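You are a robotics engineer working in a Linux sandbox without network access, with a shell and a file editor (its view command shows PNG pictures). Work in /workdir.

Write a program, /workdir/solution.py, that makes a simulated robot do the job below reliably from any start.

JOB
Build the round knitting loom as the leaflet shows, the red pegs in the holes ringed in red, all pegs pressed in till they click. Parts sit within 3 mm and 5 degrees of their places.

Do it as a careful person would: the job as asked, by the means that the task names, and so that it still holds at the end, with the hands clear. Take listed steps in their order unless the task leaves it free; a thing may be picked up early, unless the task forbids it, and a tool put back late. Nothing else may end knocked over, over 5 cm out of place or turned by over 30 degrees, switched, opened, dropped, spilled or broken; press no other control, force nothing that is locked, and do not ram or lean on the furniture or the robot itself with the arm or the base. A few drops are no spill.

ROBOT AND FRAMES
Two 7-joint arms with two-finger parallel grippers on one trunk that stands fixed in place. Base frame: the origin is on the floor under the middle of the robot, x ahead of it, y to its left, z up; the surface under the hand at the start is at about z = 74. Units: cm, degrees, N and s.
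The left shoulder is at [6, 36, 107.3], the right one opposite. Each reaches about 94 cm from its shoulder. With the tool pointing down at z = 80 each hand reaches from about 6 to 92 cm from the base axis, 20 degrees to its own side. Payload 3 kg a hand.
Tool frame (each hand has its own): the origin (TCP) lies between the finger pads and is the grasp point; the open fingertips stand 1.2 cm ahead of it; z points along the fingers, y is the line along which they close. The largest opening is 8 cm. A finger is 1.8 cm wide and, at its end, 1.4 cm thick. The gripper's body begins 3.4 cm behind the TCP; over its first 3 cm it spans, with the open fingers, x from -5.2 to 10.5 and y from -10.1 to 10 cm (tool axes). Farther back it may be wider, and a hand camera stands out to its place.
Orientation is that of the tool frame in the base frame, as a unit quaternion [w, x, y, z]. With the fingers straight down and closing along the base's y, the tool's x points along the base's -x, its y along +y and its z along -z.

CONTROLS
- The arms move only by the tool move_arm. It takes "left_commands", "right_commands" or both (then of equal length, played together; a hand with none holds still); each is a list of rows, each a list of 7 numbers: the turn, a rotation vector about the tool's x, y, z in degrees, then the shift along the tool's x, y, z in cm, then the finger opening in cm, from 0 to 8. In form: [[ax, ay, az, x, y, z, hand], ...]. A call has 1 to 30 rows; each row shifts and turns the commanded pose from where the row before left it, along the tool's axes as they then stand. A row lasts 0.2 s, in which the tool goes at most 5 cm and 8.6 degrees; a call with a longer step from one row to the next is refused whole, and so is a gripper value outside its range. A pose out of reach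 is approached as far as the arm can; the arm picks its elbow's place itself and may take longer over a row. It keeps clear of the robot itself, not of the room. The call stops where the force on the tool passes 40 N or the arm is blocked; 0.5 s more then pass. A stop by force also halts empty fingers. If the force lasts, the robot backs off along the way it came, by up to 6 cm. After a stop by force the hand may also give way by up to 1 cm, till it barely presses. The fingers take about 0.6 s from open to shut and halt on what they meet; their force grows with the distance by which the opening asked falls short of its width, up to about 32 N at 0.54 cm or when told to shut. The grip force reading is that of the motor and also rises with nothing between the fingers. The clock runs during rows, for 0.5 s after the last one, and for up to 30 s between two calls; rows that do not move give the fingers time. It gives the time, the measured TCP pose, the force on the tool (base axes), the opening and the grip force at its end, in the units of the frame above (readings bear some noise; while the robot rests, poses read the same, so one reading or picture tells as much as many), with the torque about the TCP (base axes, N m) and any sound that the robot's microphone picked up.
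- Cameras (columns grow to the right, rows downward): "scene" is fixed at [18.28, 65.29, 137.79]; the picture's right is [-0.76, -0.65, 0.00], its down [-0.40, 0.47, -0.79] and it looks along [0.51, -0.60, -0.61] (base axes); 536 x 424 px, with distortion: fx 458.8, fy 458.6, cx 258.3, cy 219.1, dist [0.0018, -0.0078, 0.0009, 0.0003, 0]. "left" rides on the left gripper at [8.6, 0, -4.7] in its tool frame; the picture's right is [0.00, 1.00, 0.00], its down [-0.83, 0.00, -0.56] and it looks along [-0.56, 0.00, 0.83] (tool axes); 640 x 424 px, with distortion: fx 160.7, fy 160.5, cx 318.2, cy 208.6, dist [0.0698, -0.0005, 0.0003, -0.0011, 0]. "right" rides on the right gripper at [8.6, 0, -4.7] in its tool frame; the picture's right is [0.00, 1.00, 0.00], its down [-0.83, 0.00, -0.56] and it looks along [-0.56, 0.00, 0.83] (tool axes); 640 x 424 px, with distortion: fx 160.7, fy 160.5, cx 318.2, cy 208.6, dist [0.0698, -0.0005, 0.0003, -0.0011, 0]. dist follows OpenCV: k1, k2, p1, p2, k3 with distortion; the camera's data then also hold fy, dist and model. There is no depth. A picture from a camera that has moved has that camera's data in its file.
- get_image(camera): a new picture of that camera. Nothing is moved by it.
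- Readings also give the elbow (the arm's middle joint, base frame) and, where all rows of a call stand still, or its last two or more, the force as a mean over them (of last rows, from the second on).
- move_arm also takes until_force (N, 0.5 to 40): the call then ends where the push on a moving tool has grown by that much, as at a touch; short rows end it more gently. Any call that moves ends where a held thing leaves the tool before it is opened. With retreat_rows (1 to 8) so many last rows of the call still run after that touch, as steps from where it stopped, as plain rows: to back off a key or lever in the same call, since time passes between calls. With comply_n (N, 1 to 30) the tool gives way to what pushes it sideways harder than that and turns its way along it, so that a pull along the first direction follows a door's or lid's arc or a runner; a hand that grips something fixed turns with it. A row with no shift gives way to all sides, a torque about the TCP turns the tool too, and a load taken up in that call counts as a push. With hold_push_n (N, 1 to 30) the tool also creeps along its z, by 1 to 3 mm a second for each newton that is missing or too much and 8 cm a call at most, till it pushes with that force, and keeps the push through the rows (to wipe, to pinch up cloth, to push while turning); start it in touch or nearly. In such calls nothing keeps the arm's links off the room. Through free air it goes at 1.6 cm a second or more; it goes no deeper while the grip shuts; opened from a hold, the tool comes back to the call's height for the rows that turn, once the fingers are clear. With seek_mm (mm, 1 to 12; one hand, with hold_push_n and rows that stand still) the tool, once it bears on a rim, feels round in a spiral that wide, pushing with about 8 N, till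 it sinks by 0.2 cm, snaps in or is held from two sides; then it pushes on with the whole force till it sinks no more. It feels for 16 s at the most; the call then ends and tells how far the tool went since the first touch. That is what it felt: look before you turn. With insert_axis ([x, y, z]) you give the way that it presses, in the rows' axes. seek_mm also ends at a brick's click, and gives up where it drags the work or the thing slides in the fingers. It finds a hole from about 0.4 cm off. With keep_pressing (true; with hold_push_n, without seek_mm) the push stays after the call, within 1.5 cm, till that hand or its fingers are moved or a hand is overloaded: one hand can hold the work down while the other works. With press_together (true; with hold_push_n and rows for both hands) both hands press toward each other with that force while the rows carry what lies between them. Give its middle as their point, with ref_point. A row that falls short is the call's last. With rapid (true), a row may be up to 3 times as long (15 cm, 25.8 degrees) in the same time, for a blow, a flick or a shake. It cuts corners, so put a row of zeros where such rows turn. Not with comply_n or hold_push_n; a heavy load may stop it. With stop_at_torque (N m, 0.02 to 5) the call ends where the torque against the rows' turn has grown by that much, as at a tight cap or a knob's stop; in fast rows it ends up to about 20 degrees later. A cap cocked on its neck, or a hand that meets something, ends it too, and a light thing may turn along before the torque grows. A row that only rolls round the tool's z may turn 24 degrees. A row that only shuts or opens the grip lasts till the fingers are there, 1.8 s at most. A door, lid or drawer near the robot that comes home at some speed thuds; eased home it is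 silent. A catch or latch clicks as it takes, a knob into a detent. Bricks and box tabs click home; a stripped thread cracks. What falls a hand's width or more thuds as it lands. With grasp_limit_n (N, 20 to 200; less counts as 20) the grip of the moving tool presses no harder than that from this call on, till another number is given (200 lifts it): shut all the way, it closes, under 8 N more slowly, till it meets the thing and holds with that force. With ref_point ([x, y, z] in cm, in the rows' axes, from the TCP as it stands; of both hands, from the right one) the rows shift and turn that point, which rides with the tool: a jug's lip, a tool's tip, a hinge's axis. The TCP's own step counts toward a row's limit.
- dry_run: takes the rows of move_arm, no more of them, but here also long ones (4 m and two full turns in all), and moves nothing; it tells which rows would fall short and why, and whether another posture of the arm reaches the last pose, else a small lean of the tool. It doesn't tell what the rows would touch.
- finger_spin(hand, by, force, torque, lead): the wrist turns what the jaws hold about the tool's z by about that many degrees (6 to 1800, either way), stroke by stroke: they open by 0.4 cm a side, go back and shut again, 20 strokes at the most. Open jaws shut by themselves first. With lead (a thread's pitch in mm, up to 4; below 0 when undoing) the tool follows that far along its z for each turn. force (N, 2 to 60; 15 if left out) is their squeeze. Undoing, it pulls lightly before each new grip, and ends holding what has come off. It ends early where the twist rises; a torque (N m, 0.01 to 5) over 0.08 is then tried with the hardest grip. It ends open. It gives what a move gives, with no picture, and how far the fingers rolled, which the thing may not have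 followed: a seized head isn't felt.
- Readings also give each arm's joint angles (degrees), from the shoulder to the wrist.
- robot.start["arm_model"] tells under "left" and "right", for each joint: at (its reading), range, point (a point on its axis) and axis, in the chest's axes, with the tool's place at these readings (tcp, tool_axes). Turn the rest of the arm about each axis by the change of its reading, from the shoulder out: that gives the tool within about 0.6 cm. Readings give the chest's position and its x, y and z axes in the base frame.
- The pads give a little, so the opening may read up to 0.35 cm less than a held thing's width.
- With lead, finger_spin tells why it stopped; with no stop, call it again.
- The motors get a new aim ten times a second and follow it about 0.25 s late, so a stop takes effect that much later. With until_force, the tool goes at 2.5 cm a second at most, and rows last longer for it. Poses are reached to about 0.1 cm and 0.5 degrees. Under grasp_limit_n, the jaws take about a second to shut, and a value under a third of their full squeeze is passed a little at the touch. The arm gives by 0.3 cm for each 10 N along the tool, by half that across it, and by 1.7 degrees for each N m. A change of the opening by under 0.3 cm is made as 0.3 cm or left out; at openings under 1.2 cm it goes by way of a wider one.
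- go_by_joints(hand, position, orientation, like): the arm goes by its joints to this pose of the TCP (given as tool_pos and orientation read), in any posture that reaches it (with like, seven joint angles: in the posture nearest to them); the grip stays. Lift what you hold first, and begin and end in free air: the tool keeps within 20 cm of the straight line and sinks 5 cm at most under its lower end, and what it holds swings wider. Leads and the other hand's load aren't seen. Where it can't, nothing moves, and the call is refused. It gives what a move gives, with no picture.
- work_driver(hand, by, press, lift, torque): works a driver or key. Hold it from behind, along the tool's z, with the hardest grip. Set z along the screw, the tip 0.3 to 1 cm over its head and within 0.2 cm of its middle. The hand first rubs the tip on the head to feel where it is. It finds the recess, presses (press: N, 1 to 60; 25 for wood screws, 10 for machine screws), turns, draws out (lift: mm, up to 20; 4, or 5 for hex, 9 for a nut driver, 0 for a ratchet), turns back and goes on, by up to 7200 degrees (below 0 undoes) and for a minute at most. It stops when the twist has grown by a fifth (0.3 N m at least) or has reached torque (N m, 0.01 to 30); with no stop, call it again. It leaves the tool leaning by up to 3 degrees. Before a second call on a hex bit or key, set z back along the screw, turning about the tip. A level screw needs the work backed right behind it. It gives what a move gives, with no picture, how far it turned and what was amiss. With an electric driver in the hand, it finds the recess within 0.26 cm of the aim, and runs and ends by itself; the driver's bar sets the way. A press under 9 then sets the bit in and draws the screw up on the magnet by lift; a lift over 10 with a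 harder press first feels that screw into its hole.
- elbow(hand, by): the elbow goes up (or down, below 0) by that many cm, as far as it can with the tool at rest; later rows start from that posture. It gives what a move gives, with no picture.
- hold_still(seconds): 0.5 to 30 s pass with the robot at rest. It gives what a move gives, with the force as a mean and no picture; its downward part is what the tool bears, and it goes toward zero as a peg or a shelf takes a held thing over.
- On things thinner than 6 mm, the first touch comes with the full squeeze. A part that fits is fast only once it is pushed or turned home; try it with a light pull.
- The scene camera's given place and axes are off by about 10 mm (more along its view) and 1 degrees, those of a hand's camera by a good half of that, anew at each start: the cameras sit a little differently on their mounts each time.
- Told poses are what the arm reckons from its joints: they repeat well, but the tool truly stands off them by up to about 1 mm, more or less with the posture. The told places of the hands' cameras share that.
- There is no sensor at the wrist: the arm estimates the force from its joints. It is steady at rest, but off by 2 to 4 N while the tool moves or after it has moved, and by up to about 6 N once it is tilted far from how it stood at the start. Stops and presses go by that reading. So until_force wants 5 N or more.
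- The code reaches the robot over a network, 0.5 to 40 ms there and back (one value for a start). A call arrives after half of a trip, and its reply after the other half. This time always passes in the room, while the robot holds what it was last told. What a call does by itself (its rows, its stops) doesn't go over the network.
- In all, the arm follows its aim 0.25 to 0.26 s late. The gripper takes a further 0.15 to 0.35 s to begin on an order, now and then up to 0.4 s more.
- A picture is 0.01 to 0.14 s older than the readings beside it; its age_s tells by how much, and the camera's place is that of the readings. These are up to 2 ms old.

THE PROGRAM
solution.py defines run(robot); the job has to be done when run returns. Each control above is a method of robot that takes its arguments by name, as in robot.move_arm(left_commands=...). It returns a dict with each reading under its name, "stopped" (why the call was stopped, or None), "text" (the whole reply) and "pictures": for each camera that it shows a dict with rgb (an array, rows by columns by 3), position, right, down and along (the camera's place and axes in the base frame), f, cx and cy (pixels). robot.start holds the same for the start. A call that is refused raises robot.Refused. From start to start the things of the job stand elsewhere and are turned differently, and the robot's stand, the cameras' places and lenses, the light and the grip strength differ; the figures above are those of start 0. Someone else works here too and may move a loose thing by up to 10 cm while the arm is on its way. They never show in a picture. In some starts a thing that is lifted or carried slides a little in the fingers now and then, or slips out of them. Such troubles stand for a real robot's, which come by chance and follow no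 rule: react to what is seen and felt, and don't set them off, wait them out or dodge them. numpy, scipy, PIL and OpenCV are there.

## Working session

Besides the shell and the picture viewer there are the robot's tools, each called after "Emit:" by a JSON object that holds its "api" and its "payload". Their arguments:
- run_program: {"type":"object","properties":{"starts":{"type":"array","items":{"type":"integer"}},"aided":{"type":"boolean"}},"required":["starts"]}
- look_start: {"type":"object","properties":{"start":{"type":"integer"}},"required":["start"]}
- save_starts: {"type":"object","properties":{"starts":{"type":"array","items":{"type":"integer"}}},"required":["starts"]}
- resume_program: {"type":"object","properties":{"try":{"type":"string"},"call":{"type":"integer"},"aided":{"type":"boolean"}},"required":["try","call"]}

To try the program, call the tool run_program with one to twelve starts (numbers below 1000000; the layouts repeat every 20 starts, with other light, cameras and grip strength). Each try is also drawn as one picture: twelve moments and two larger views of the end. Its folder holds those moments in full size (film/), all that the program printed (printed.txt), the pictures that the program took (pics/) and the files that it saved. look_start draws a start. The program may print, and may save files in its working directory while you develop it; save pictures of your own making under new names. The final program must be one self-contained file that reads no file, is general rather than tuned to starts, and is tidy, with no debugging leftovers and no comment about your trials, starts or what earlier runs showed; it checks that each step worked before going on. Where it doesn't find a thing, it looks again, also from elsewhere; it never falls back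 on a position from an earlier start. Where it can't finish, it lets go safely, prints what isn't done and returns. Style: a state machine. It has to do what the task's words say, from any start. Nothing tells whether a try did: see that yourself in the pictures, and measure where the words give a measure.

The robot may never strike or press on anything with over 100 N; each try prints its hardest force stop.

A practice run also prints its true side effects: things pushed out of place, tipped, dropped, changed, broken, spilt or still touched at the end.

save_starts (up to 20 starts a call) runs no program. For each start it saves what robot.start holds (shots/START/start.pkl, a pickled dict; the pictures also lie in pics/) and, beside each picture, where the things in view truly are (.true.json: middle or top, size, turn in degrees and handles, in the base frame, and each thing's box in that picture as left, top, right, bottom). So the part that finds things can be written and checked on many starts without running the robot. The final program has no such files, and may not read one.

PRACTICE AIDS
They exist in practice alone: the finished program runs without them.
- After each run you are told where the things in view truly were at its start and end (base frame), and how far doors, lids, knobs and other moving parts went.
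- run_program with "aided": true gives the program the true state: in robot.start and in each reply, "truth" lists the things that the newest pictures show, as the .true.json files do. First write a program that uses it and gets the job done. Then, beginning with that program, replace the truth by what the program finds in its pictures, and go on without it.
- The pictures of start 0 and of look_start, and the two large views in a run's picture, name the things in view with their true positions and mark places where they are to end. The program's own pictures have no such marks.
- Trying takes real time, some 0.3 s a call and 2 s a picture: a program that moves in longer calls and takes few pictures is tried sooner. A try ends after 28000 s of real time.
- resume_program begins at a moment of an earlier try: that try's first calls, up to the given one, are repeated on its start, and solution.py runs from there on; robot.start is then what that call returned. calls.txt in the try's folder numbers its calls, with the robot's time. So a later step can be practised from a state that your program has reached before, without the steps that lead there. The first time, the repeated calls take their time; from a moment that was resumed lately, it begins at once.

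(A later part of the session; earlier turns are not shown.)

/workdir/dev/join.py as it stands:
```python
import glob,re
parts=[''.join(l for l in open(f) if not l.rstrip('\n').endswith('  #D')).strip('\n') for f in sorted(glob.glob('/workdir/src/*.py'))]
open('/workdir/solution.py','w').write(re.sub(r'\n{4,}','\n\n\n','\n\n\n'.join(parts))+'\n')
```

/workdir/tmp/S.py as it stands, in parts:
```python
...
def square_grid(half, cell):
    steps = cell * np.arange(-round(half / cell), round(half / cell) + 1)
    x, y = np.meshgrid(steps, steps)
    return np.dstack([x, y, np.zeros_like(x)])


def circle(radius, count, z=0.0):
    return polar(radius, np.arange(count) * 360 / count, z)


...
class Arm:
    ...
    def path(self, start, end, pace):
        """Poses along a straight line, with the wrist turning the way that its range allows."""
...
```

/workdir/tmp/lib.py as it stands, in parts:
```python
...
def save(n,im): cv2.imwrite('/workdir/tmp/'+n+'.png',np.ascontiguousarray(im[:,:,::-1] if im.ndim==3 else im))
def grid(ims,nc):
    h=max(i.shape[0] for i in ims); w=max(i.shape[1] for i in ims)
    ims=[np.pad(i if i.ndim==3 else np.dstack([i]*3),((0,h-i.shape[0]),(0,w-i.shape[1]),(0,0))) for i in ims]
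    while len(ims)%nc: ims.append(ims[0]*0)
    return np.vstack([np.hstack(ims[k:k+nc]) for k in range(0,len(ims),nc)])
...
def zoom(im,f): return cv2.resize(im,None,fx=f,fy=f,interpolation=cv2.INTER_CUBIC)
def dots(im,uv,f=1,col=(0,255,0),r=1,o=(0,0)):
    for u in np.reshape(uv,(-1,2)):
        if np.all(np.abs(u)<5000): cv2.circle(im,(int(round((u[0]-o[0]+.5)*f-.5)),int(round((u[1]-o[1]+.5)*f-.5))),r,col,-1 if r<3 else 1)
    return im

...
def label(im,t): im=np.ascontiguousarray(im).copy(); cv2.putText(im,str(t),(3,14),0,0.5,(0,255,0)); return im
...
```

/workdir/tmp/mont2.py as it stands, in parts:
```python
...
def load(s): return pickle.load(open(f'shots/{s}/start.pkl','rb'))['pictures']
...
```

```bash
cd /workdir; cat src/a_head.py src/d3_pegs.py; cat dev/build.sh; cat tmp/lib.py; cat tmp/tr.sh
```

```text
"""Builds the round knitting loom in the leaflet's order: base ring, four quarter rims, red pegs, white pegs.

The class Job at the end is the state machine. The left hand draws the ring into reach and seats the rims;
the right hand presses the pegs in till they click. All places come from the hand cameras, whose mounts are
calibrated on the holes of the ring.

Units are cm, degrees and N. Poses are 4x4 matrices in the robot's base frame.
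"""
import collections
import enum
import itertools
import math

import cv2
import numpy as np
from scipy import ndimage
from scipy.optimize import least_squares
from scipy.spatial.transform import Rotation

# The table and what stands on it.
TABLE_Z = 74.0
MAT_Z = TABLE_Z + 1.2
MAT_HALF = (14.5, 9.5)
HOLDER_Z = TABLE_Z + 3.1
HOLDER_HALF = (9.7, 9.7)
HOLDER_PITCH = 4.8
HOLDER_PEG_TOP = TABLE_Z + 7.2
LEAFLET_HALF_WIDTH = 21.0
LEAFLET_LEAN = 25.0

# The parts of the table that are searched for each thing, as a middle and how far from it.
RING_AREA = (np.array([68.0, 5.0]), 28)
MAT_AREA = (np.array([70.0, 38.0]), 24)
HOLDER_AREA = (np.array([70.0, -25.0]), 24)
LEAFLET_AREA = (np.array([96.0, 5.0]), 20)

# The kit.
RING_Z = TABLE_Z + 1.7
RING_RADII = (6.0, 10.8)
RIM_RADII = (6.6, 10.4)
RIM_HEIGHT = 1.6
RIM_HALF_ANGLE = 44.3
HOLE_CIRCLE = 8.5
HOLE_ANGLES = -33.75 + 22.5 * np.arange(16)
PEG_LENGTH = 6.5
PEG_STEM = 2.4
HEAD_DEPTH = 0.28
SEATED_PEG_TOP = TABLE_Z + 7.4

# The robot.
SHOULDER = {"left": np.array([6.0, 36.0, 107.3]), "right": np.array([6.0, -36.0, 107.3])}
TWIST_RANGE = {"left": (-209.0, 119.0), "right": (-119.0, 209.0)}
ARM_LENGTH = 71.9
FLAT_REACH = 78.6
WRIST_ALONG, WRIST_ASIDE = 20.7, 8.8
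CAMERA_PLACE = np.array([8.56, 0.0, -4.67])
CAMERA_TILT = 34.2
UP = np.array([0.0, 0.0, 1.0])
POINT_DOWN = np.diag([-1.0, 1.0, -1.0])
STILL = (0.0,) * 6

# How the work is done.
PEG_GRIP_DEPTH = 2.0  # below the top of the head
PEG_HOVER = 7.5  # above its place, for a look
HAND_ROOM = 20.3  # from the loom's middle to anything that is as high as the gripper's body
AWKWARD = 4.0  # the cost from which a grip on a rim is changed for a better one
PATIENCE = 8  # how often a state may come round without the loom growing




def peg_edges():
    """Points on the edges that a peg shows to an eye along +x, and the directions across these edges.

    A peg's frame has its origin on top of the head, and its z points from the tip to the head.
    """
    rows = [(0.0, 0.53, angle, -0.2, 1.0) for angle in (140, 165, 195, 220)]
    rows += [(0.0, 0.53, angle, 0.2, -1.0) for angle in (-40, -15, 15, 40)]
    rows += [(0.42, 0.8, angle, 0.2, -1.0) for angle in (-35, -12, 12, 35)]
    rows += [(PEG_LENGTH, 0.27, angle, 1.0, -1.0) for angle in (-50, -30, -10, 10, 30, 50)]
    sides = [(0.15, 0.63, 100, 0.7), (0.28, 0.72, 100, 0.7), (0.42, 0.8, 85, 0.0), (0.58, 0.73, 75, -0.4),
             (3.8, 0.65, 87, 0.0), (4.0, 0.65, 87, 0.0), (4.1, 0.65, 50, -1.0), (4.1, 0.65, 62, -1.0)]
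    sides += [(depth, 0.4, 88, 0.0) for depth in (5.0, 5.4, 5.8, 6.2)]
    rows += [(depth, radius, sign * angle, 1.0, rise) for depth, radius, angle, rise in sides for sign in (-1, 1)]
    depth, radius, angle, outward, rise = np.array(rows).T
    return polar(radius, angle, -depth), polar(outward, angle, rise)


def edge_contrast(view, pivot, steps, width):
    """How well the picture shows a peg's edges, from 0 to 1, for each step away from a pose of its grip point."""
    facing = turn((0, 0, bearing(carry(inverse(pivot), view.eye))))
    points, directions = (array @ facing.T for array in peg_edges())
    points = points + PEG_GRIP_DEPTH * UP
    across = view.project(carry(pivot, points + 0.05 * directions)) - view.project(carry(pivot, points))
    across *= width / (norm(across)[:, None] + 1e-9)
    pixels = view.project(carry(pivot, points @ turn(-steps[:, 3:]) + steps[:, None, :3]))

    def change(way):
        first, second = (cv2.remap(view.tone, np.float32(pixels + sign * way), None, cv2.INTER_LINEAR)
                         for sign in (-1, 1))
        return norm((first - second) * (2.5, 2.5, 1.0))

    edge = change(across)
    return np.mean(edge / (0.3 + edge + change(across[:, ::-1] * (1, -1))), axis=1)


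def fit_peg(views, start, leeway, usual):
    """Moves a peg's pose until its edges meet the pictures; gives the pose and their contrast.

    leeway and usual tell how far it can be off, and how far it mostly is, along and about its axes.
    """
    pivot, best = start @ frame(-PEG_GRIP_DEPTH * UP), np.zeros(6)
    scatter = np.random.default_rng(0).uniform(-1, 1, (6, 4000, 6))
    for stage, draws in enumerate(scatter):
        steps = best + draws * np.abs(draws) ** 0.5 * leeway * 0.55 ** stage
        contrast = np.mean([edge_contrast(view, pivot, steps, max(2.0 - 0.3 * stage, 1.2)) for view in views], axis=0)
        winner = np.argmax(contrast - 0.012 * np.log1p((steps / usual) ** 2).sum(1))
        best = steps[winner]
    return nudged(pivot, best) @ frame(PEG_GRIP_DEPTH * UP), contrast[winner]


def peg_pixels(view, colour):
    """Where a picture has the colour of a peg, thin lines left out."""
    red_green, green_blue, light = np.moveaxis(cv2.blur(view.tone, (3, 3)), -1, 0)
    white = (green_blue < -0.24) & (np.abs(red_green - 0.6 * green_blue - 0.025) < 0.08) & (light > -0.05)
    return cv2.morphologyEx(np.float32(red_green > 0.4 if colour == "red" else white), cv2.MORPH_OPEN, np.ones((3, 3)))


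def carve(views, colour, near, reach):
    """The clouds of points that have a peg's colour in all the pictures that show them, the largest first."""
    heights = np.arange(TABLE_Z + 0.3, SEATED_PEG_TOP, 0.25)
    space = np.array([square_grid(reach, 0.25) + (*near[:2], z) for z in heights])
    sightings, doubts = 0, 0
    for view in views:
        coloured, seen = view.sample(np.vstack(space), peg_pixels(view, colour))
        sightings, doubts = sightings + seen, doubts + (seen & (coloured < 0.5))
    solid = ((sightings >= 2) & (doubts == 0)).reshape(space.shape[:3])
    labels, count = ndimage.label(ndimage.binary_dilation(solid, iterations=2))
    clouds = [space[solid & (labels == label + 1)] for label in range(count)]
    return sorted((cloud for cloud in clouds if 100 < len(cloud) < 2500), key=len, reverse=True)


def peg_in_cloud(views, cloud):
    """The pose, with x upward, of the peg that a cloud of points outlines, and the contrast of its edges."""
    middle = cloud.mean(0)
    axis = np.linalg.svd(cloud - middle, full_matrices=False)[2][0]
    fits = []
    for head in (axis, -axis):
        start = frame(middle + 2.7 * head, turn(swing(UP, head)))
        fits.append(fit_peg(views, start, (0.8, 0.8, 1.2, 16, 16, 0), (1, 1, 1, 10, 10, 1)))
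    peg, contrast = max(fits, key=lambda entry: entry[1])
    print('   cloud', len(cloud), np.round(middle, 1), np.round(axis, 2), [round(float(c), 2) for _, c in fits], np.round(carry(peg, -3.25 * UP), 2), np.round(peg[:3, 2], 2))  #D
    return peg @ level(0, 0, 0, bearing(peg[2, :2])), contrast
#!/bin/bash
cd /workdir
if [ "$1" = final ]; then python dev/join.py
elif [ "$1" = drop ]; then (cat src/*.py dev/rec.py; echo "DROP_RIMS, DROP_PEGS = $2, $3"; cat dev/hook.py) > solution.py
else cat src/*.py dev/rec.py > solution.py; fi
python -m py_compile solution.py && wc -l solution.py
import sys, pickle, glob, json, numpy as np, cv2, importlib.util, os
np.set_printoptions(precision=2,suppress=True,linewidth=200)
src=''.join(open(f).read() for f in sorted(glob.glob('/workdir/src/*.py')))
open('/workdir/tmp/S.py','w').write(src)
sys.path.insert(0,'/workdir/tmp')
import S
from S import *
def save(n,im): cv2.imwrite('/workdir/tmp/'+n+'.png',np.ascontiguousarray(im[:,:,::-1] if im.ndim==3 else im))
def grid(ims,nc):
    h=max(i.shape[0] for i in ims); w=max(i.shape[1] for i in ims)
    ims=[np.pad(i if i.ndim==3 else np.dstack([i]*3),((0,h-i.shape[0]),(0,w-i.shape[1]),(0,0))) for i in ims]
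    while len(ims)%nc: ims.append(ims[0]*0)
    return np.vstack([np.hstack(ims[k:k+nc]) for k in range(0,len(ims),nc)])
def loadrec(d):
    L=pickle.load(open(f'/workdir/runs/{d}/rec.pkl','rb'))
    for n,kw,r in L:
        for c,p in (r.get('pictures') or {}).items(): p['rgb']=cv2.imdecode(p['rgb'],1)
    return L
def views(d):
    L=loadrec(d); out=[]; last=L[0][2]; tt={h:table_tone(View(last['pictures'][h],last[h+'_tool_pos'],8.0,np.zeros(6))) for h in ('left','right')}
    for i,(n,kw,r) in enumerate(L):
        if n=='get_image':
            h=kw['camera']
            if h=='scene': continue
            v=mkview(r['pictures'][h],last[h+'_tool_pos'],last[h+'_finger_gap'],np.zeros(6),tt[h]); v.side=h; v.truth=r.get('truth'); v.call=i; v.pic=r['pictures'][h]
            out.append(v)
        elif 't' in r: last=r
    return out
def startview(s,h):
    d=pickle.load(open(f'/workdir/shots/{s}/start.pkl','rb'))
    v=mkview(d['pictures'][h],d[h+'_tool_pos'],8.0,np.zeros(6),table_tone(View(d['pictures'][h],d[h+'_tool_pos'],8.0,np.zeros(6)))); v.side=h; v.pic=d['pictures'][h]
    th={}
    for c in ('scene','left','right'):
        for t in json.load(open(f'/workdir/shots/{s}/pics/000_{c}.true.json'))['things']: th[(t['name'],tuple(t['centre']))]=t
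    v.truth=list(th.values())
    return v
def named(v,n): return [t for t in v.truth if t['name']==n]
def true_rim(t):
    a=t['yaw']+90; return level(*(np.array(t['centre'])-polar(7.54,a,-0.8)),a)
def zoom(im,f): return cv2.resize(im,None,fx=f,fy=f,interpolation=cv2.INTER_CUBIC)
def dots(im,uv,f=1,col=(0,255,0),r=1,o=(0,0)):
    for u in np.reshape(uv,(-1,2)):
        if np.all(np.abs(u)<5000): cv2.circle(im,(int(round((u[0]-o[0]+.5)*f-.5)),int(round((u[1]-o[1]+.5)*f-.5))),r,col,-1 if r<3 else 1)
    return im

def mkview(p,pos,gap,mount,tt):
    v=View(p,pos,gap,mount,tt); v.rgb=np.ascontiguousarray(p['rgb'][...,:3]); v.args=(p,pos,gap); v.tt=tt; return v
def withmount(v,m):
    w=mkview(*v.args,m,v.tt)
    for k in ('side','truth','call','pic'): setattr(w,k,getattr(v,k,None))
    return w
def rect(v,pose,half,cell):
    return cv2.remap(v.rgb,v.project(carry(pose,square_grid(half,cell))).astype(np.float32),None,cv2.INTER_LINEAR)
def g8(a): return np.uint8(np.clip(a,0,1)*255)
def calviews(run):
    f=f'/workdir/runs/{run}/mounts.pkl'
    V=views(run)
    if not os.path.exists(f):
        M={}
        for h,idx in (('left',(2,3,4)),('right',(7,8,9))):
            c=find_ring(V[idx[0]],np.array([65,5,0.]),25); yaw=0; P=[]
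            for i in idx: P.append(sight_ring(V[i],c,yaw)); yaw=bearing(P[0][:,0])
            M[h]=calibrate([V[i] for i in idx],P)
        pickle.dump(M,open(f,'wb'))
    M=pickle.load(open(f,'rb'))
    return [withmount(v,M[v.side][0]) for v in V],M
def ruled(im,c,half,cell,step=5):
    im=im.copy()
    for k in range(-200,200,step):
        p=int(round((k-c[0]+half)/cell)); q=int(round((k-c[1]+half)/cell))
        cv2.line(im,(p,0),(p,6),(0,255,0)); cv2.line(im,(0,q),(6,q),(0,255,0))
        if k%10==0: cv2.putText(im,str(k),(p-8,18),0,0.35,(0,255,0)); cv2.putText(im,str(k),(8,q+4),0,0.35,(0,255,0))
    return im
def rviews(run):
    """views of a program run, with the mount and state that the program had"""
    L=loadrec(run); out={}; last=L[0][2]
    for i,(n,kw,r) in enumerate(L):
        if n=='get_image' and 'state' in r:
            h=kw['camera']; st=r['state']
            v=mkview(r['pictures'][h],last[h+'_tool_pos'],last[h+'_finger_gap'],st['mount'],st['tone']); v.side=h; v.truth=r.get('truth') or []; v.call=i; v.st=st; v.gap=last[h+'_finger_gap']
            v.bench=Bench(); vars(v.bench).update(st['bench']); v.bench.strays=[Stray(*x) for x in v.bench.strays]; out[i]=v
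        elif 't' in r: last=r
    return out
def label(im,t): im=np.ascontiguousarray(im).copy(); cv2.putText(im,str(t),(3,14),0,0.5,(0,255,0)); return im
def events(run):
    """jumps of things in the truth between calls"""
    L=loadrec(run); prev=None
    for i,(n,kw,r) in enumerate(L):
        T=r.get('truth')
        if not T: continue
        cur=[(t['name'],np.array(t['centre']),t['yaw'],t['tilt']) for t in T]
        if prev is not None:
            hands=[np.array(last[h+'_tool_pos']) for h in ('left','right')]+[np.array(r[h+'_tool_pos']) for h in ('left','right') if 't' in r]
            for nme,c,y,tl in cur:
                d=min([(norm(c-q[1]),k) for k,q in enumerate(prev) if q[0]==nme] or [(99,0)])
                if d[0]>0.8 and min(norm(c-h) for h in hands)>4.5: print(run,i,nme,c,y,tl,'nearest before',prev[d[1]][1:])
        prev=cur
        if 't' in r: last=r
def nudges(run,limit=4):
    L=pickle.load(open(f'/workdir/runs/{run}/rec.pkl','rb')); known=[]; n0=0; last=L[0][2]
    for i,(n,kw,r) in enumerate(L):
        prev=last
        if 't' in r: last=r
        T=r.get('truth')
        if not T: continue
        cur=[(t['name'],np.array(t['centre']),t['yaw'],t['tilt']) for t in T]
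        hands=[np.array(q[h+'_tool_pos']) for h in ('left','right') for q in (prev,last) if q[h+'_grasp_force']>5]
        for nme,c,y,tl in cur:
            same=[(norm(c-q[1]),k) for k,q in enumerate(known) if q[0]==nme]
            if i and same and min(same)[0]>0.8 and all(norm(c-h)>19 for h in hands) and n0<limit and (nme!='loom peg' or tl>5 or c[2]<78.0 and i>3):
                n0+=1; print(run,i,nme,c,y,tl,'was',known[min(same)[1]][1:])
        known=cur+[q for q in known if all(norm(q[1]-c[1])>0.5 for c in cur) and all(norm(q[1]-h)>7 for h in hands)]
def track(run,name,a,b):
    L=pickle.load(open(f'/workdir/runs/{run}/rec.pkl','rb'))
    for i,(n,kw,r) in enumerate(L):
        if a<=i<=b: print(i,n[:4],[(t['centre'],t['yaw'],t['tilt']) for t in r.get('truth') or [] if t['name']==name][:4],[r.get(h+'_tool_pos') for h in ('left','right') if h+'_commands' in kw],[r.get(h+'_ft_force') for h in ('left','right') if h+'_commands' in kw])
#!/bin/bash
# usage: tr.sh run from to [pattern to drop]
awk -v a=${2:-0} -v b=${3:-9999} '$1>=a && $1<=b' /workdir/runs/$1/trace.txt | grep -vE "${4:-CHOOSE| rim [0-9]+ }" | sed 's/  */ /g; s/(left hand): //; s/(right hand): //; s/the force on the tool changed by as much as was as/force/' | cut -c1-150
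```

```bash
cd /workdir; cp solution.py dev/final_025.py; dev/build.sh; cat dev/rec.py; cat > tmp/high.py <<'E'
import pickle,glob,numpy as np,sys
for f in sorted(glob.glob('/workdir/runs/%s/rec.pkl'%sys.argv[1])):
    try: L=pickle.load(open(f,'rb'))
    except Exception as e: print(f,e); continue
    T=[r['truth'] for n,kw,r in L if r.get('truth')]
    if not T: continue
    z=sorted(t['centre'][2] for t in T[-1] if t['name']=='loom peg')
    z2=[sorted(t['centre'][2] for t in TT if t['name']=='loom peg') for TT in T[-4:]]
    zz=max(z2,key=len)
    print(f.split('/')[-2],len(zz),zz[:1],zz[-2:], 'HIGH' if zz and zz[-1]>78.3 else '')
E
python tmp/high.py '0[12]*' 2>&1 | awk '{print}' | tail -120
```

```text
1923 solution.py


# ---- development recorder (not part of the final program)
import pickle, zlib, traceback
class Rec:
    def __init__(s, robot):
        s._r = robot; s.Refused = robot.Refused; s.start = robot.start; s.log = [('start', {}, robot.start)]
    def __getattr__(s, name):
        f = getattr(s._r, name)
        def call(**kw):
            r = f(**kw)
            s.log.append((name, kw, r))
            return r
        return call
_run = run
def run(robot):
    rec = Rec(robot)
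    import builtins, io
    buf = io.StringIO(); old = builtins.print
    def myprint(*a, **k): old('%4d' % (len(rec.log) - 1), *a, file=buf)
    globals()['print'] = myprint
    try:
        _run(rec)
    except Exception:
        old(traceback.format_exc()[-900:]); myprint(traceback.format_exc())
    finally:
        open('trace.txt', 'w').write(buf.getvalue()); old(buf.getvalue().splitlines()[-1])
        out = []
        for n, kw, r in rec.log:
            r = dict(r)
            if r.get('pictures'):
                r['pictures'] = {c: dict(p, rgb=cv2.imencode('.png', np.ascontiguousarray(p['rgb']))[1]) for c, p in r['pictures'].items()}
            out.append((n, kw, r))
        pickle.dump(out, open('rec.pkl', 'wb'))
_Job = Job
class Job(_Job):
    def __init__(s, robot):
        super().__init__(robot); global JOB; JOB = s
_look = Arm.look
def _logged_look(arm):
    v = _look(arm)
    b = JOB.bench
    import copy
    arm.robot.log[-1][2]['state'] = dict(mount=arm.mount.copy(), tone=arm.table_tone, bench=copy.deepcopy(dict(vars(b), strays=[tuple(x) for x in b.strays])), in_hand=arm.in_hand, load=arm.part is not None)
    return v
Arm.look = _logged_look
010_start40 11 [74.7] [78.2, 78.2] 
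010_start41 11 [77.9] [78.2, 82.2] HIGH
011_start43 11 [78.2] [78.2, 78.2] 
011_start44 11 [78.1] [78.2, 78.2] 
011_start47 11 [78.1] [78.2, 78.2] 
011_start49 11 [78.2] [78.2, 78.2] 
011_start57 11 [77.9] [77.9, 77.9] 
011_start58 11 [78.1] [78.2, 78.2] 
012_start62 11 [78.1] [78.2, 78.2] 
012_start65 11 [77.9] [77.9, 77.9] 
012_start66 11 [78.2] [79.0, 79.0] HIGH
012_start68 11 [78.1] [78.2, 78.2] 
012_start70 11 [78.1] [78.2, 78.2] 
012_start71 11 [78.1] [78.2, 78.2] 
012_start72 11 [77.9] [77.9, 77.9] 
012_start73 11 [78.1] [78.2, 78.2] 
012_start74 11 [78.1] [78.2, 78.2] 
012_start75 11 [78.1] [78.2, 78.2] 
012_start76 11 [78.1] [78.2, 78.2] 
012_start77 11 [78.1] [78.2, 78.2] 
013_start65 11 [78.1] [78.2, 78.2] 
013_start66 11 [78.1] [78.2, 78.2] 
013_start72 11 [78.1] [78.2, 78.2] 
013_start79 11 [78.1] [78.2, 78.2] 
014_start80 11 [77.9] [77.9, 77.9] 
014_start81 11 [77.9] [77.9, 77.9] 
014_start82 11 [77.9] [77.9, 77.9] 
014_start83 11 [76.3] [78.2, 78.2] 
/workdir/runs/015_start84/rec.pkl Ran out of input
/workdir/runs/015_start85/rec.pkl Ran out of input
/workdir/runs/015_start86/rec.pkl Ran out of input
/workdir/runs/015_start87/rec.pkl Ran out of input
016_start100 11 [78.1] [78.2, 78.2] 
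016_start101 11 [78.1] [78.2, 78.2] 
016_start102 11 [78.1] [78.2, 78.2] 
016_start103 11 [78.1] [78.2, 78.2] 
016_start104 11 [78.1] [78.2, 78.2] 
016_start105 11 [78.1] [78.2, 78.2] 
016_start106 11 [78.1] [78.2, 78.2] 
016_start107 11 [78.1] [78.2, 78.2] 
016_start108 11 [78.1] [78.2, 78.2] 
016_start109 11 [78.1] [78.2, 78.2] 
016_start110 11 [78.1] [78.2, 78.2] 
016_start111 11 [78.1] [78.2, 78.2] 
017_start112 11 [78.1] [78.2, 78.2] 
017_start113 11 [78.1] [78.2, 78.2] 
017_start114 11 [78.1] [78.2, 78.2] 
017_start115 11 [78.1] [78.2, 78.2] 
017_start116 11 [78.1] [78.2, 78.2] 
017_start117 11 [78.1] [78.2, 78.2] 
017_start118 11 [78.1] [78.2, 78.2] 
017_start119 11 [78.1] [78.2, 78.2] 
017_start123 11 [78.1] [78.2, 78.2] 
017_start127 11 [77.9] [77.9, 77.9] 
017_start129 11 [78.1] [78.2, 78.2] 
017_start143 11 [78.1] [78.2, 78.2] 
018_start127 11 [78.1] [78.2, 78.2] 
018_start143 11 [78.1] [78.2, 78.2] 
019_start147 11 [77.9] [77.9, 77.9] 
019_start149 11 [77.9] [77.9, 77.9] 
019_start150 11 [77.9] [77.9, 77.9] 
019_start151 11 [77.9] [77.9, 77.9] 
019_start152 11 [77.9] [77.9, 77.9] 
019_start153 11 [77.9] [77.9, 77.9] 
019_start154 11 [77.9] [77.9, 77.9] 
019_start156 11 [77.9] [77.9, 77.9] 
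019_start158 11 [77.9] [77.9, 77.9] 
019_start162 11 [77.9] [77.9, 77.9] 
020_start163 11 [78.1] [78.2, 78.2] 
020_start167 11 [78.1] [78.2, 78.2] 
020_start169 11 [78.1] [78.2, 78.2] 
020_start175 11 [77.9] [77.9, 77.9] 
021_start180 11 [77.9] [77.9, 77.9] 
021_start181 11 [77.9] [77.9, 77.9] 
021_start182 11 [77.9] [77.9, 77.9] 
021_start183 11 [77.9] [77.9, 77.9] 
022_start181 11 [77.9] [77.9, 77.9] 
022_start182 11 [77.9] [77.9, 77.9] 
023_start181 11 [77.9] [77.9, 77.9] 
023_start182 11 [77.9] [77.9, 77.9] 
024_start175 11 [78.1] [78.2, 78.2] 
024_start184 11 [78.2] [78.2, 78.2] 
024_start185 11 [78.1] [78.2, 78.2] 
024_start186 11 [78.1] [78.2, 78.2] 
024_start187 11 [78.1] [78.2, 78.2] 
024_start188 11 [78.1] [78.2, 78.2] 
024_start189 11 [78.1] [78.2, 78.2] 
024_start190 11 [78.1] [78.2, 78.2] 
024_start191 11 [78.1] [78.2, 78.2] 
024_start192 11 [78.1] [78.2, 78.2] 
024_start193 11 [78.1] [78.2, 78.2] 
024_start194 11 [78.1] [78.2, 78.2] 
```

Emit:
{"api": "run_program", "payload": {"starts": [2316], "aided": true}}

```text
start 2316: the program ran to its end; ended at 550 s after 347 calls; force stops 0; side effects: none; picture: runs/026_start2316/film.png
truly, at the start (base frame, cm): loom base ring middle [65.6, 18.0, 75.4], turned -64.0 degrees; quarter rim middle [52.8, 46.4, 76.0], turned -77.0 degrees; quarter rim middle [59.7, 48.0, 76.0], turned -77.0 degrees; quarter rim middle [66.5, 49.7, 76.0], turned -77.0 degrees; quarter rim middle [73.3, 51.3, 76.0], turned -77.0 degrees; loom peg middle [60.6, -3.6, 77.9], turned -89.0 degrees; loom peg middle [65.4, -3.5, 77.9], turned -89.0 degrees; loom peg middle [70.2, -3.5, 77.9], turned -89.0 degrees; loom peg middle [75.0, -3.4, 77.9], turned -89.0 degrees; loom peg middle [75.0, -8.2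, 77.9], turned -89.0 degrees; loom peg middle [60.6, -8.4, 77.9], turned -89.0 degrees; loom peg middle [65.4, -8.3, 77.9], turned -89.0 degrees; loom peg middle [70.2, -8.3, 77.9], turned -89.0 degrees; loom peg middle [70.3, -13.1, 77.9], turned -89.0 degrees; loom peg middle [75.1, -13.0, 77.9], turned -89.0 degrees; loom peg middle [60.7, -13.2, 77.9], turned -89.0 degrees
truly, at the end (base frame, cm): loom base ring middle [56.5, 12.2, 75.4], turned -64.0 degrees; quarter rim middle [63.3, 15.5, 76.5], turned -64.0 degrees; quarter rim middle [59.8, 5.4, 76.5], turned -154.0 degrees; quarter rim middle [53.2, 19.0, 76.5], turned 26.0 degrees; quarter rim middle [49.7, 8.9, 76.5], turned 116.0 degrees; loom peg middle [48.1, 13.3, 78.2], turned -69.0 degrees; loom peg middle [58.7, 4.0, 78.2], turned -129.0 degrees; loom peg middle [64.7, 14.4, 78.1], turned -49.0 degrees; loom peg middle [60.8, 19.6, 78.1], turned -30.0 degrees; loom peg middle [64.9, 11.1, 78.1], turned -70.0 degrees; loom peg middle [49.2, 16.5, 78.2], turned 51.0 degrees; loom peg middle [49.8, 7.0, 78.1], turned -39.0 degrees; loom peg middle [61.7, 5.4, 78.2], turned -59.0 degrees; loom peg middle [55.4, 3.8, 78.1], turned -70.0 degrees; loom peg middle [63.3, 17.4, 78.2], turned -50.0 degrees; loom peg middle [51.4, 19.0, 78.1], turned -139.0 degrees
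 347 Done: the loom is built.
```

View /workdir/runs/025_start2316/film.png

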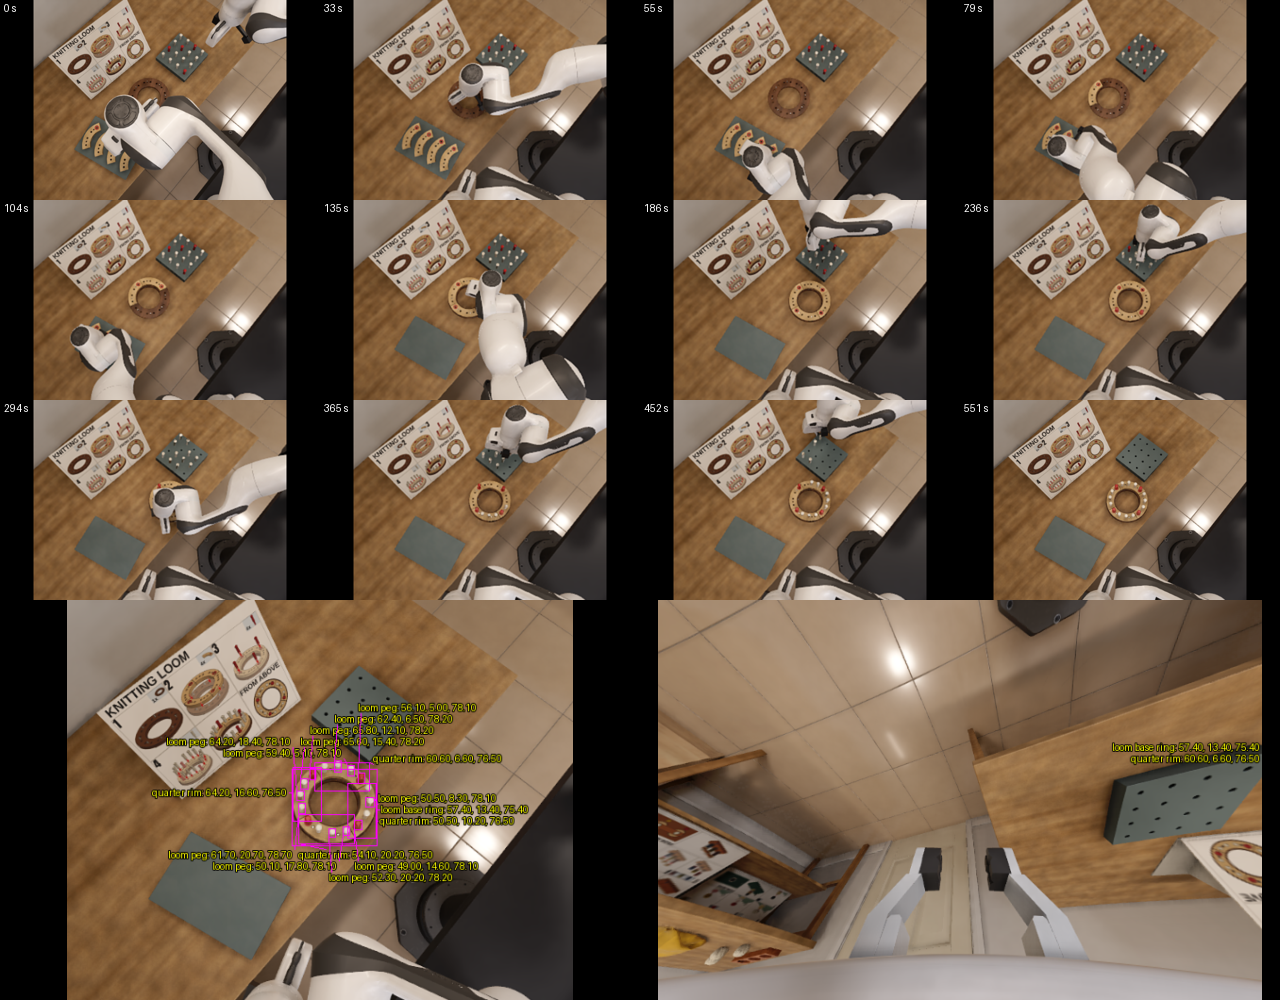

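```bash
cd /workdir; ls runs/025_start2316/pics | wc -l; ls runs/025_start2316/pics | tail -12; diff <(cut -d' ' -f2- runs/025_start2316/calls.txt) <(cut -d' ' -f2- runs/026_start2316/calls.txt) | head -10; paste runs/025_start2316/calls.txt runs/026_start2316/calls.txt | awk '{ if ($4!=$8) c++; if (c>0 && n++<12) print }'; cat runs/025_start2316/pics/$(ls runs/025_start2316/pics | grep json | tail -1)
```

```text
142
357_right.json
357_right.png
363_right.json
363_right.png
372_right.json
372_right.png
374_right.json
374_right.png
376_right.json
376_right.png
378_right.json
378_right.png
4,36c4,36
< 7.4 s move_arm
< 7.4 s get_image
< 10.9 s move_arm
< 10.9 s get_image
< 15.6 s move_arm
< 15.6 s get_image
< 19.8 s move_arm
< 24.4 s move_arm
< 24.4 s get_image
82 135.8 s get_image	82 133.4 s move_arm
83 137.1 s move_arm	83 134.5 s move_arm
84 137.1 s get_image	84 136.8 s move_arm
85 141.0 s move_arm	85 136.9 s get_image
86 158.8 s move_arm	86 138.7 s move_arm
87 159.7 s move_arm	87 138.8 s get_image
88 161.4 s move_arm	88 141.9 s move_arm
89 162.9 s move_arm	89 141.9 s get_image
90 162.9 s get_image	90 144.3 s move_arm
91 164.4 s move_arm	91 146.2 s move_arm
92 164.4 s get_image	92 148.0 s move_arm
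93 167.4 s move_arm	93 148.0 s get_image
{"position": [59.85, 7.99, 97.67], "right": [-0.9127, -0.4087, -0.0035], "down": [-0.3766, 0.8376, 0.3957], "along": [-0.1588, 0.3624, -0.9184], "f": 160.7, "cx": 318.2, "cy": 208.6, "fy": 160.5, "dist": [0.0698, -0.0005, 0.0003, -0.0011, 0], "model": "radial", "age_s": 0.028}
```

```bash
cd /workdir; python - <<'E'
import json,glob,os
L=[l.split() for l in open('runs/025_start2316/calls.txt')]
pics=sorted(glob.glob('runs/025_start2316/pics/*.json'))
pics=[p for p in pics if not os.path.basename(p).startswith('000')]
k=0;t0=0;line=''
for n,t,_,name in [l[:4] for l in L]:
    t=float(t)
    if name=='get_image':
        j=json.load(open(pics[k])); 
        if int(n)>78: print(line,'|',n,os.path.basename(pics[k])[:-5],[round(x,1) for x in j['position']])
        k+=1; line=''
    else: line+=' %.1f'%(t-t0)
    t0=t
print(line,k,len(pics))
E
```

```text
 1.7 5.1 1.2 | 82 102_left [53.8, 21.9, 91.0]
 1.3 | 84 104_left [53.9, 21.8, 85.1]
 3.9 17.8 0.9 1.7 1.5 | 90 111_left [54.5, 21.8, 90.4]
 1.5 | 92 113_left [54.1, 17.9, 89.5]
 3.0 2.2 1.8 5.1 1.1 1.5 | 99 122_left [44.8, 12.4, 89.5]
 3.4 3.6 | 102 126_right [64.2, -12.0, 100.2]
 2.2 | 104 128_right [58.1, -22.0, 91.4]
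 2.3 2.3 1.1 1.3 3.8 | 110 135_right [53.6, 13.5, 91.5]
 1.6 2.5 2.1 1.0 1.1 1.1 2.2 | 118 144_right [53.8, -9.2, 91.4]
 2.2 2.3 1.2 1.3 2.3 | 124 150_right [43.9, 6.2, 91.5]
 1.6 2.5 1.9 0.9 1.1 1.1 2.6 | 132 159_right [63.0, -17.1, 91.5]
 2.3 2.3 1.5 1.3 2.4 | 138 166_right [49.9, -2.5, 91.6]
 1.6 2.5 1.9 1.0 1.1 1.1 2.1 | 146 175_right [67.6, -12.3, 91.4]
 2.3 2.3 1.1 1.5 2.5 | 152 181_right [59.3, 4.6, 91.5]
 1.7 2.5 1.9 0.9 0.9 1.1 2.6 | 160 190_right [53.5, -22.4, 91.2]
 2.2 2.4 1.1 1.5 3.7 | 166 197_right [49.0, 14.1, 91.5]
 1.6 2.1 3.5 1.7 1.0 1.3 1.1 2.7 | 175 207_right [53.2, -17.5, 91.3]
 2.3 2.3 1.1 1.3 3.6 | 181 214_right [48.6, 11.2, 91.6]
 1.6 2.5 2.0 0.9 0.9 1.1 2.4 | 189 222_right [55.0, -14.9, 91.4]
 2.3 2.3 1.1 1.3 2.6 | 195 229_right [50.7, 8.3, 91.5]
 1.7 2.5 1.9 0.9 1.1 1.1 2.8 | 203 237_right [62.8, -21.0, 91.2]
 2.2 2.3 1.2 1.3 2.9 | 209 244_right [54.9, 4.8, 91.5]
 1.7 2.5 1.9 0.9 1.1 1.1 2.3 | 217 253_right [69.8, -15.6, 91.2]
 2.3 2.3 1.1 1.5 2.2 | 223 259_right [46.9, -0.6, 91.4]
 1.6 2.5 1.9 1.0 1.1 1.1 2.6 | 231 268_right [63.9, -23.1, 91.4]
 2.2 2.3 1.2 1.3 5.0 | 237 274_right [60.7, 6.6, 91.5]
 1.5 2.5 1.9 0.9 0.9 1.2 1.5 | 245 283_right [73.9, -3.6, 91.2]
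 2.2 2.3 1.2 1.3 2.5 | 251 289_right [65.0, -1.3, 91.6]
 1.7 2.5 1.9 0.9 1.1 1.1 1.8 | 259 298_right [75.9, -14.5, 91.2]
 2.3 2.3 1.3 1.5 1.8 | 265 304_right [69.5, 2.7, 91.3]
 1.6 2.5 1.9 1.0 0.9 1.1 2.2 | 273 312_right [81.9, -23.1, 91.3]
 2.2 2.4 1.1 1.5 4.3 | 279 319_right [55.7, 5.1, 91.6]
 1.7 2.5 1.9 0.9 1.1 1.1 1.6 | 287 327_right [61.6, -4.9, 91.4]
 2.3 2.3 1.1 1.5 2.6 | 293 334_right [59.0, 7.8, 91.5]
 1.6 2.5 1.9 0.9 1.2 1.1 2.5 | 301 342_right [67.7, -17.2, 91.4]
 2.3 2.3 1.1 1.3 3.0 | 307 349_right [60.4, 9.3, 91.5]
 1.7 2.5 1.9 0.9 1.2 1.1 2.0 | 315 357_right [69.4, -9.8, 91.4]
 2.2 2.4 1.1 1.3 2.9 | 321 363_right [63.8, 11.6, 91.5]
 1.5 2.5 1.9 0.9 1.1 1.2 3.9 | 329 372_right [50.7, 13.1, 97.7]
 2.4 | 331 374_right [52.2, 8.2, 99.6]
 2.1 | 333 376_right [51.5, 12.2, 97.6]
 3.8 | 335 378_right [59.9, 8.0, 97.7]
 4.7 68 68
```

```bash
cd /workdir; cat > tmp/a1.py <<'E'
from lib import *
def V(n):
    j=json.load(open(f'/workdir/runs/025_start2316/pics/{n}.json')); im=cv2.imread(f'/workdir/runs/025_start2316/pics/{n}.png')[:,:,::-1].copy(); return j,im
def proj(j,P):
    R=np.array([j['right'],j['down'],j['along']]); q=(np.array(P)-j['position'])@R.T
    K=np.array([[j['f'],0,j['cx']],[0,j['fy'],j['cy']],[0,0,1]])
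    return cv2.projectPoints(q.reshape(-1,3),np.zeros(3),np.zeros(3),K,np.array(j['dist'],float))[0].reshape(-1,2)
ims=[]
for n in ['181_right','197_right','214_right','229_right','363_right','372_right','376_right','378_right']:
    j,im=V(n); u=proj(j,[[61.7,20.7,79.5]])[0]; x,y=int(u[0]),int(u[1])
    p=np.pad(im,((80,80),(80,80),(0,0)))[y+80-50:y+80+50,x+80-50:x+80+50]
    ims.append(label(dots(zoom(p,4),[[50,50]],4),n))
save('a1',grid(ims,4))
E
cd tmp && python a1.py
```

```text
(no output)
```

View /workdir/tmp/a1.png

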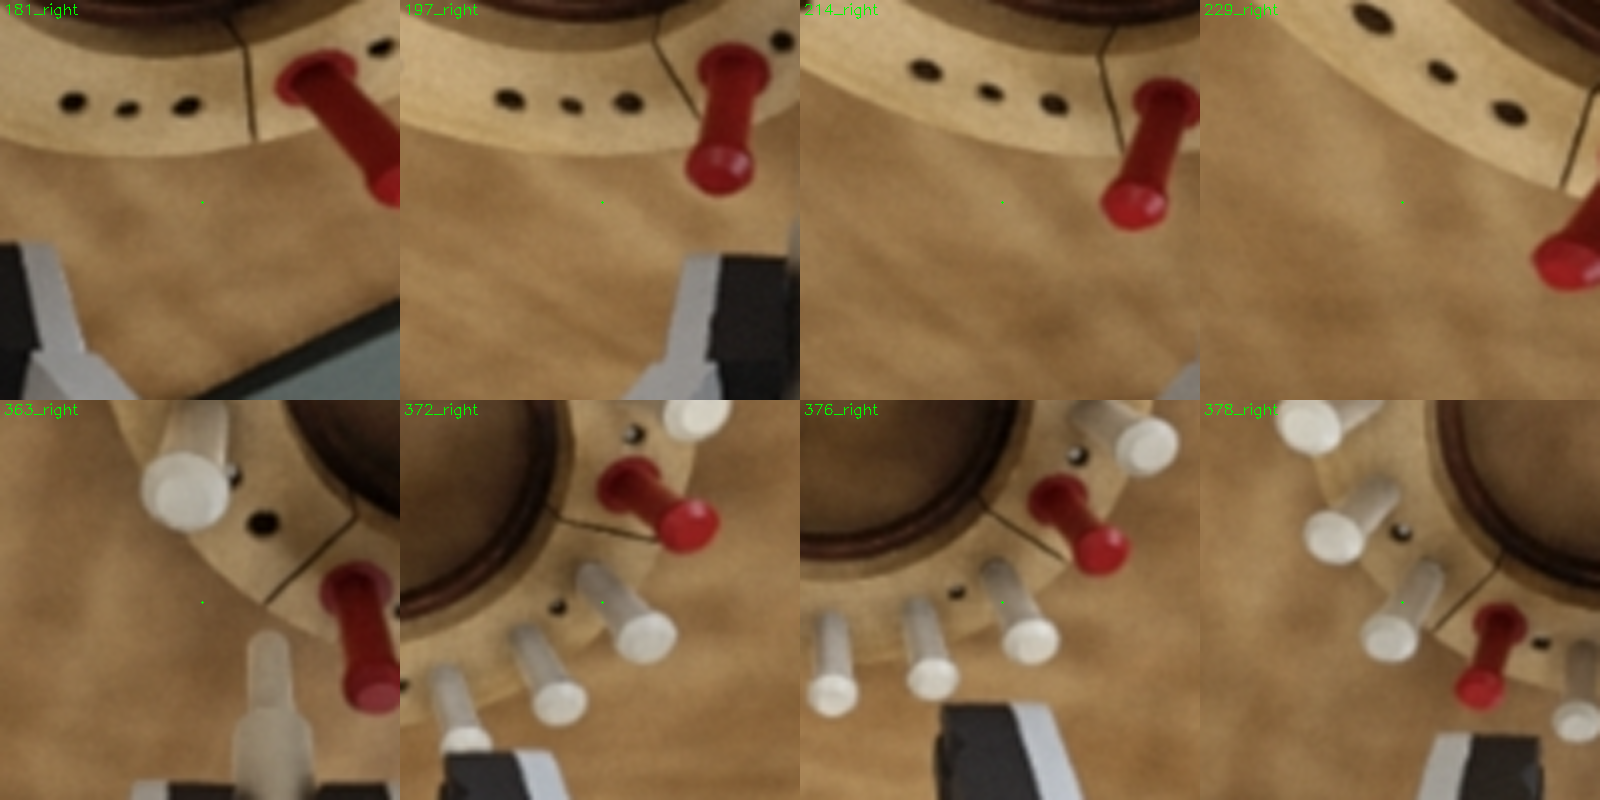

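```bash
cd /workdir; cat src/c_view.py | head -67; sed -n 1,255p src/f_bench.py | grep -n "def " ; cat > tmp/a2.py <<'E'
from lib import *
def V(n):
    j=json.load(open(f'/workdir/runs/025_start2316/pics/{n}.json')); im=cv2.imread(f'/workdir/runs/025_start2316/pics/{n}.png')[:,:,::-1].copy(); return j,im
def proj(j,P):
    R=np.array([j['right'],j['down'],j['along']]); q=(np.array(P)-j['position'])@R.T
    K=np.array([[j['f'],0,j['cx']],[0,j['fy'],j['cy']],[0,0,1]])
    return cv2.projectPoints(q.reshape(-1,3),np.zeros(3),np.zeros(3),K,np.array(j['dist'],float))[0].reshape(-1,2)
ims=[]
for n in ['334_right','349_right','363_right','372_right','374_right','376_right']:
    j,im=V(n); g=square_grid(15,0.075)+(57.4,13.4,77.3)
    uv=proj(j,g.reshape(-1,3)).reshape(*g.shape[:2],2).astype(np.float32)
    r=cv2.remap(im,uv,None,cv2.INTER_LINEAR); c=r.shape[0]//2
    for rad in (6.6,10.4): cv2.circle(r,(c,c),int(rad/0.075),(0,255,0),1)
    ims.append(label(r,n))
save('a2',grid(ims,3))
E
cd tmp && python a2.py
```

```text
# ---------------------------------------------------------------- pictures

class View:
    """A picture from a hand camera, with the tool pose at which it was taken.

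    Its colours are kept as tones: ln(R/G), ln(G/B) and ln(G), less those of the table.
    """

    def __init__(self, picture, tool_place, gap, mount, table_tone=0.0):
        light = np.log(picture["rgb"][..., :3].astype(np.float32) + 4)
        red, green, blue = np.moveaxis(light, -1, 0)
        self.tone = np.dstack([red - green, green - blue, green]) - np.float32(table_tone)
        self.lens = np.array([picture["f"], picture.get("fy", picture["f"])], float)
        self.middle = np.array([picture["cx"], picture["cy"]], float)
        self.dist = np.array(picture.get("dist", np.zeros(5)), float)
        axes = Rotation.from_matrix(np.array([picture["right"], picture["down"], picture["along"]]).T).as_matrix()
        self.seat = frame(CAMERA_PLACE, turn((0, -CAMERA_TILT, 0)) @ turn((0, 0, 90)))
        self.tool = frame(tool_place, axes @ self.seat[:3, :3].T)
        self.remount(mount)
        self.clear = np.ones(self.tone.shape[:2], np.uint8)
        for outline in hand_outlines(gap):
            cv2.fillPoly(self.clear, [self.project(carry(self.tool, outline)).astype(np.int32)], 0)
        self.clear = cv2.erode(self.clear, np.ones((5, 5) if np.any(mount) else (21, 21), np.uint8))

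    def remount(self, mount):
        self.camera = nudged(self.tool @ self.seat, mount)
        self.eye = self.camera[:3, 3]

    def project(self, points):
        local = (np.asarray(points, float) - self.eye) @ self.camera[:3, :3]
        flat = local[..., :2] / np.maximum(local[..., 2:], 0.2 * norm(local)[..., None])
        x, y = flat[..., 0], flat[..., 1]
        k1, k2, p1, p2, k3 = self.dist
        r2 = x * x + y * y
        gain = 1 + r2 * (k1 + r2 * (k2 + r2 * k3))
        bent = np.stack([x * gain + 2 * p1 * x * y + p2 * (r2 + 2 * x * x),
                         y * gain + p1 * (r2 + 2 * y * y) + 2 * p2 * x * y], -1)
        ahead = local[..., 2:] > 0.2 * norm(local)[..., None]
        return np.where(ahead, self.lens * bent + self.middle, 5000.0 * np.sign(flat + 1e-9))

    def hide(self, points, radius=6):
        """Leaves out the part of the picture that a cloud of points covers."""
        for pixel in self.project(points).astype(int):
            cv2.circle(self.clear, tuple(map(int, pixel)), radius, 0, -1)

    def sample(self, points, image=None):
        """The tones (or another image's values) at a table of points, and which of them the camera sees."""
        pixels = self.project(points).astype(np.float32)
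        image = self.tone if image is None else image
        tone = cv2.remap(image, pixels, None, cv2.INTER_LINEAR, borderMode=cv2.BORDER_REPLICATE)
        return tone, cv2.remap(self.clear, pixels, None, cv2.INTER_NEAREST) > 0

    def patch(self, pose, half, cell):
        """The picture laid onto the xy plane of a pose: rows go with y, columns with x."""
        return self.sample(carry(pose, square_grid(half, cell)))


def hand_outlines(gap):
    """What the hand hides from its own camera, as outlines in the tool frame."""
    across = np.linspace(-10, 10, 21)
    yield [(3.0, y, -3.7) for y in across] + [(3.0, y, -7.0) for y in across[::-1]]
    for sign in (-1, 1):
        yield [(x, sign * (gap / 2 + y), z) for x, y, z in
               [(0.9, 0, 1.1), (0.9, 0.9, 1.1), (1.0, 1.8, -1.2), (1.1, 2.7, -3.8), (1.1, 0.6, -3.8),
                (-1.0, 0.6, -3.8), (-0.9, 0, -0.8), (-0.9, 0, 1.1)]]
27:def colour_for(hole):
32:def head_mark(top, colour):
41:    def __init__(self, points):
46:    def cells(self, points):
50:    def clearance(self, pose, points):
55:    def in_sight(self, eye, point):
59:    def room(self, points, height):
68:    def __init__(self):
75:    def phase(self):
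78:    def seat(self, quarter):
81:    def off_seat(self, rim, quarter):
85:    def in_loom(self, hole, yaw=0.0):
88:    def in_holder(self, place, yaw=0.0):
91:    def forget_stock(self):
95:    def next_hole(self, colour):
98:    def wanted(self):
102:    def missing(self):
106:    def leaflet_points(self):
114:    def relief(self, loom=True, but=None, but_place=None):
129:    def loom_marks(self):
138:    def holder_marks(self):
142:    def match(self, view, pose, marks):
154:    def follow_loom(self, view):
161:    def loom_is_gone(self, view):
166:    def follow_holder(self, view):
172:    def find_loom(self, view, near, reach):
190:    def fit_loose_rim(self, view, guess):
202:    def note_rims(self, view, near, reach):
213:    def note_strays(self, views, near):
229:def find_holder(view, near, reach):
241:def head_colour(view, pose, top):
249:def mark_layers(marks, base):
```

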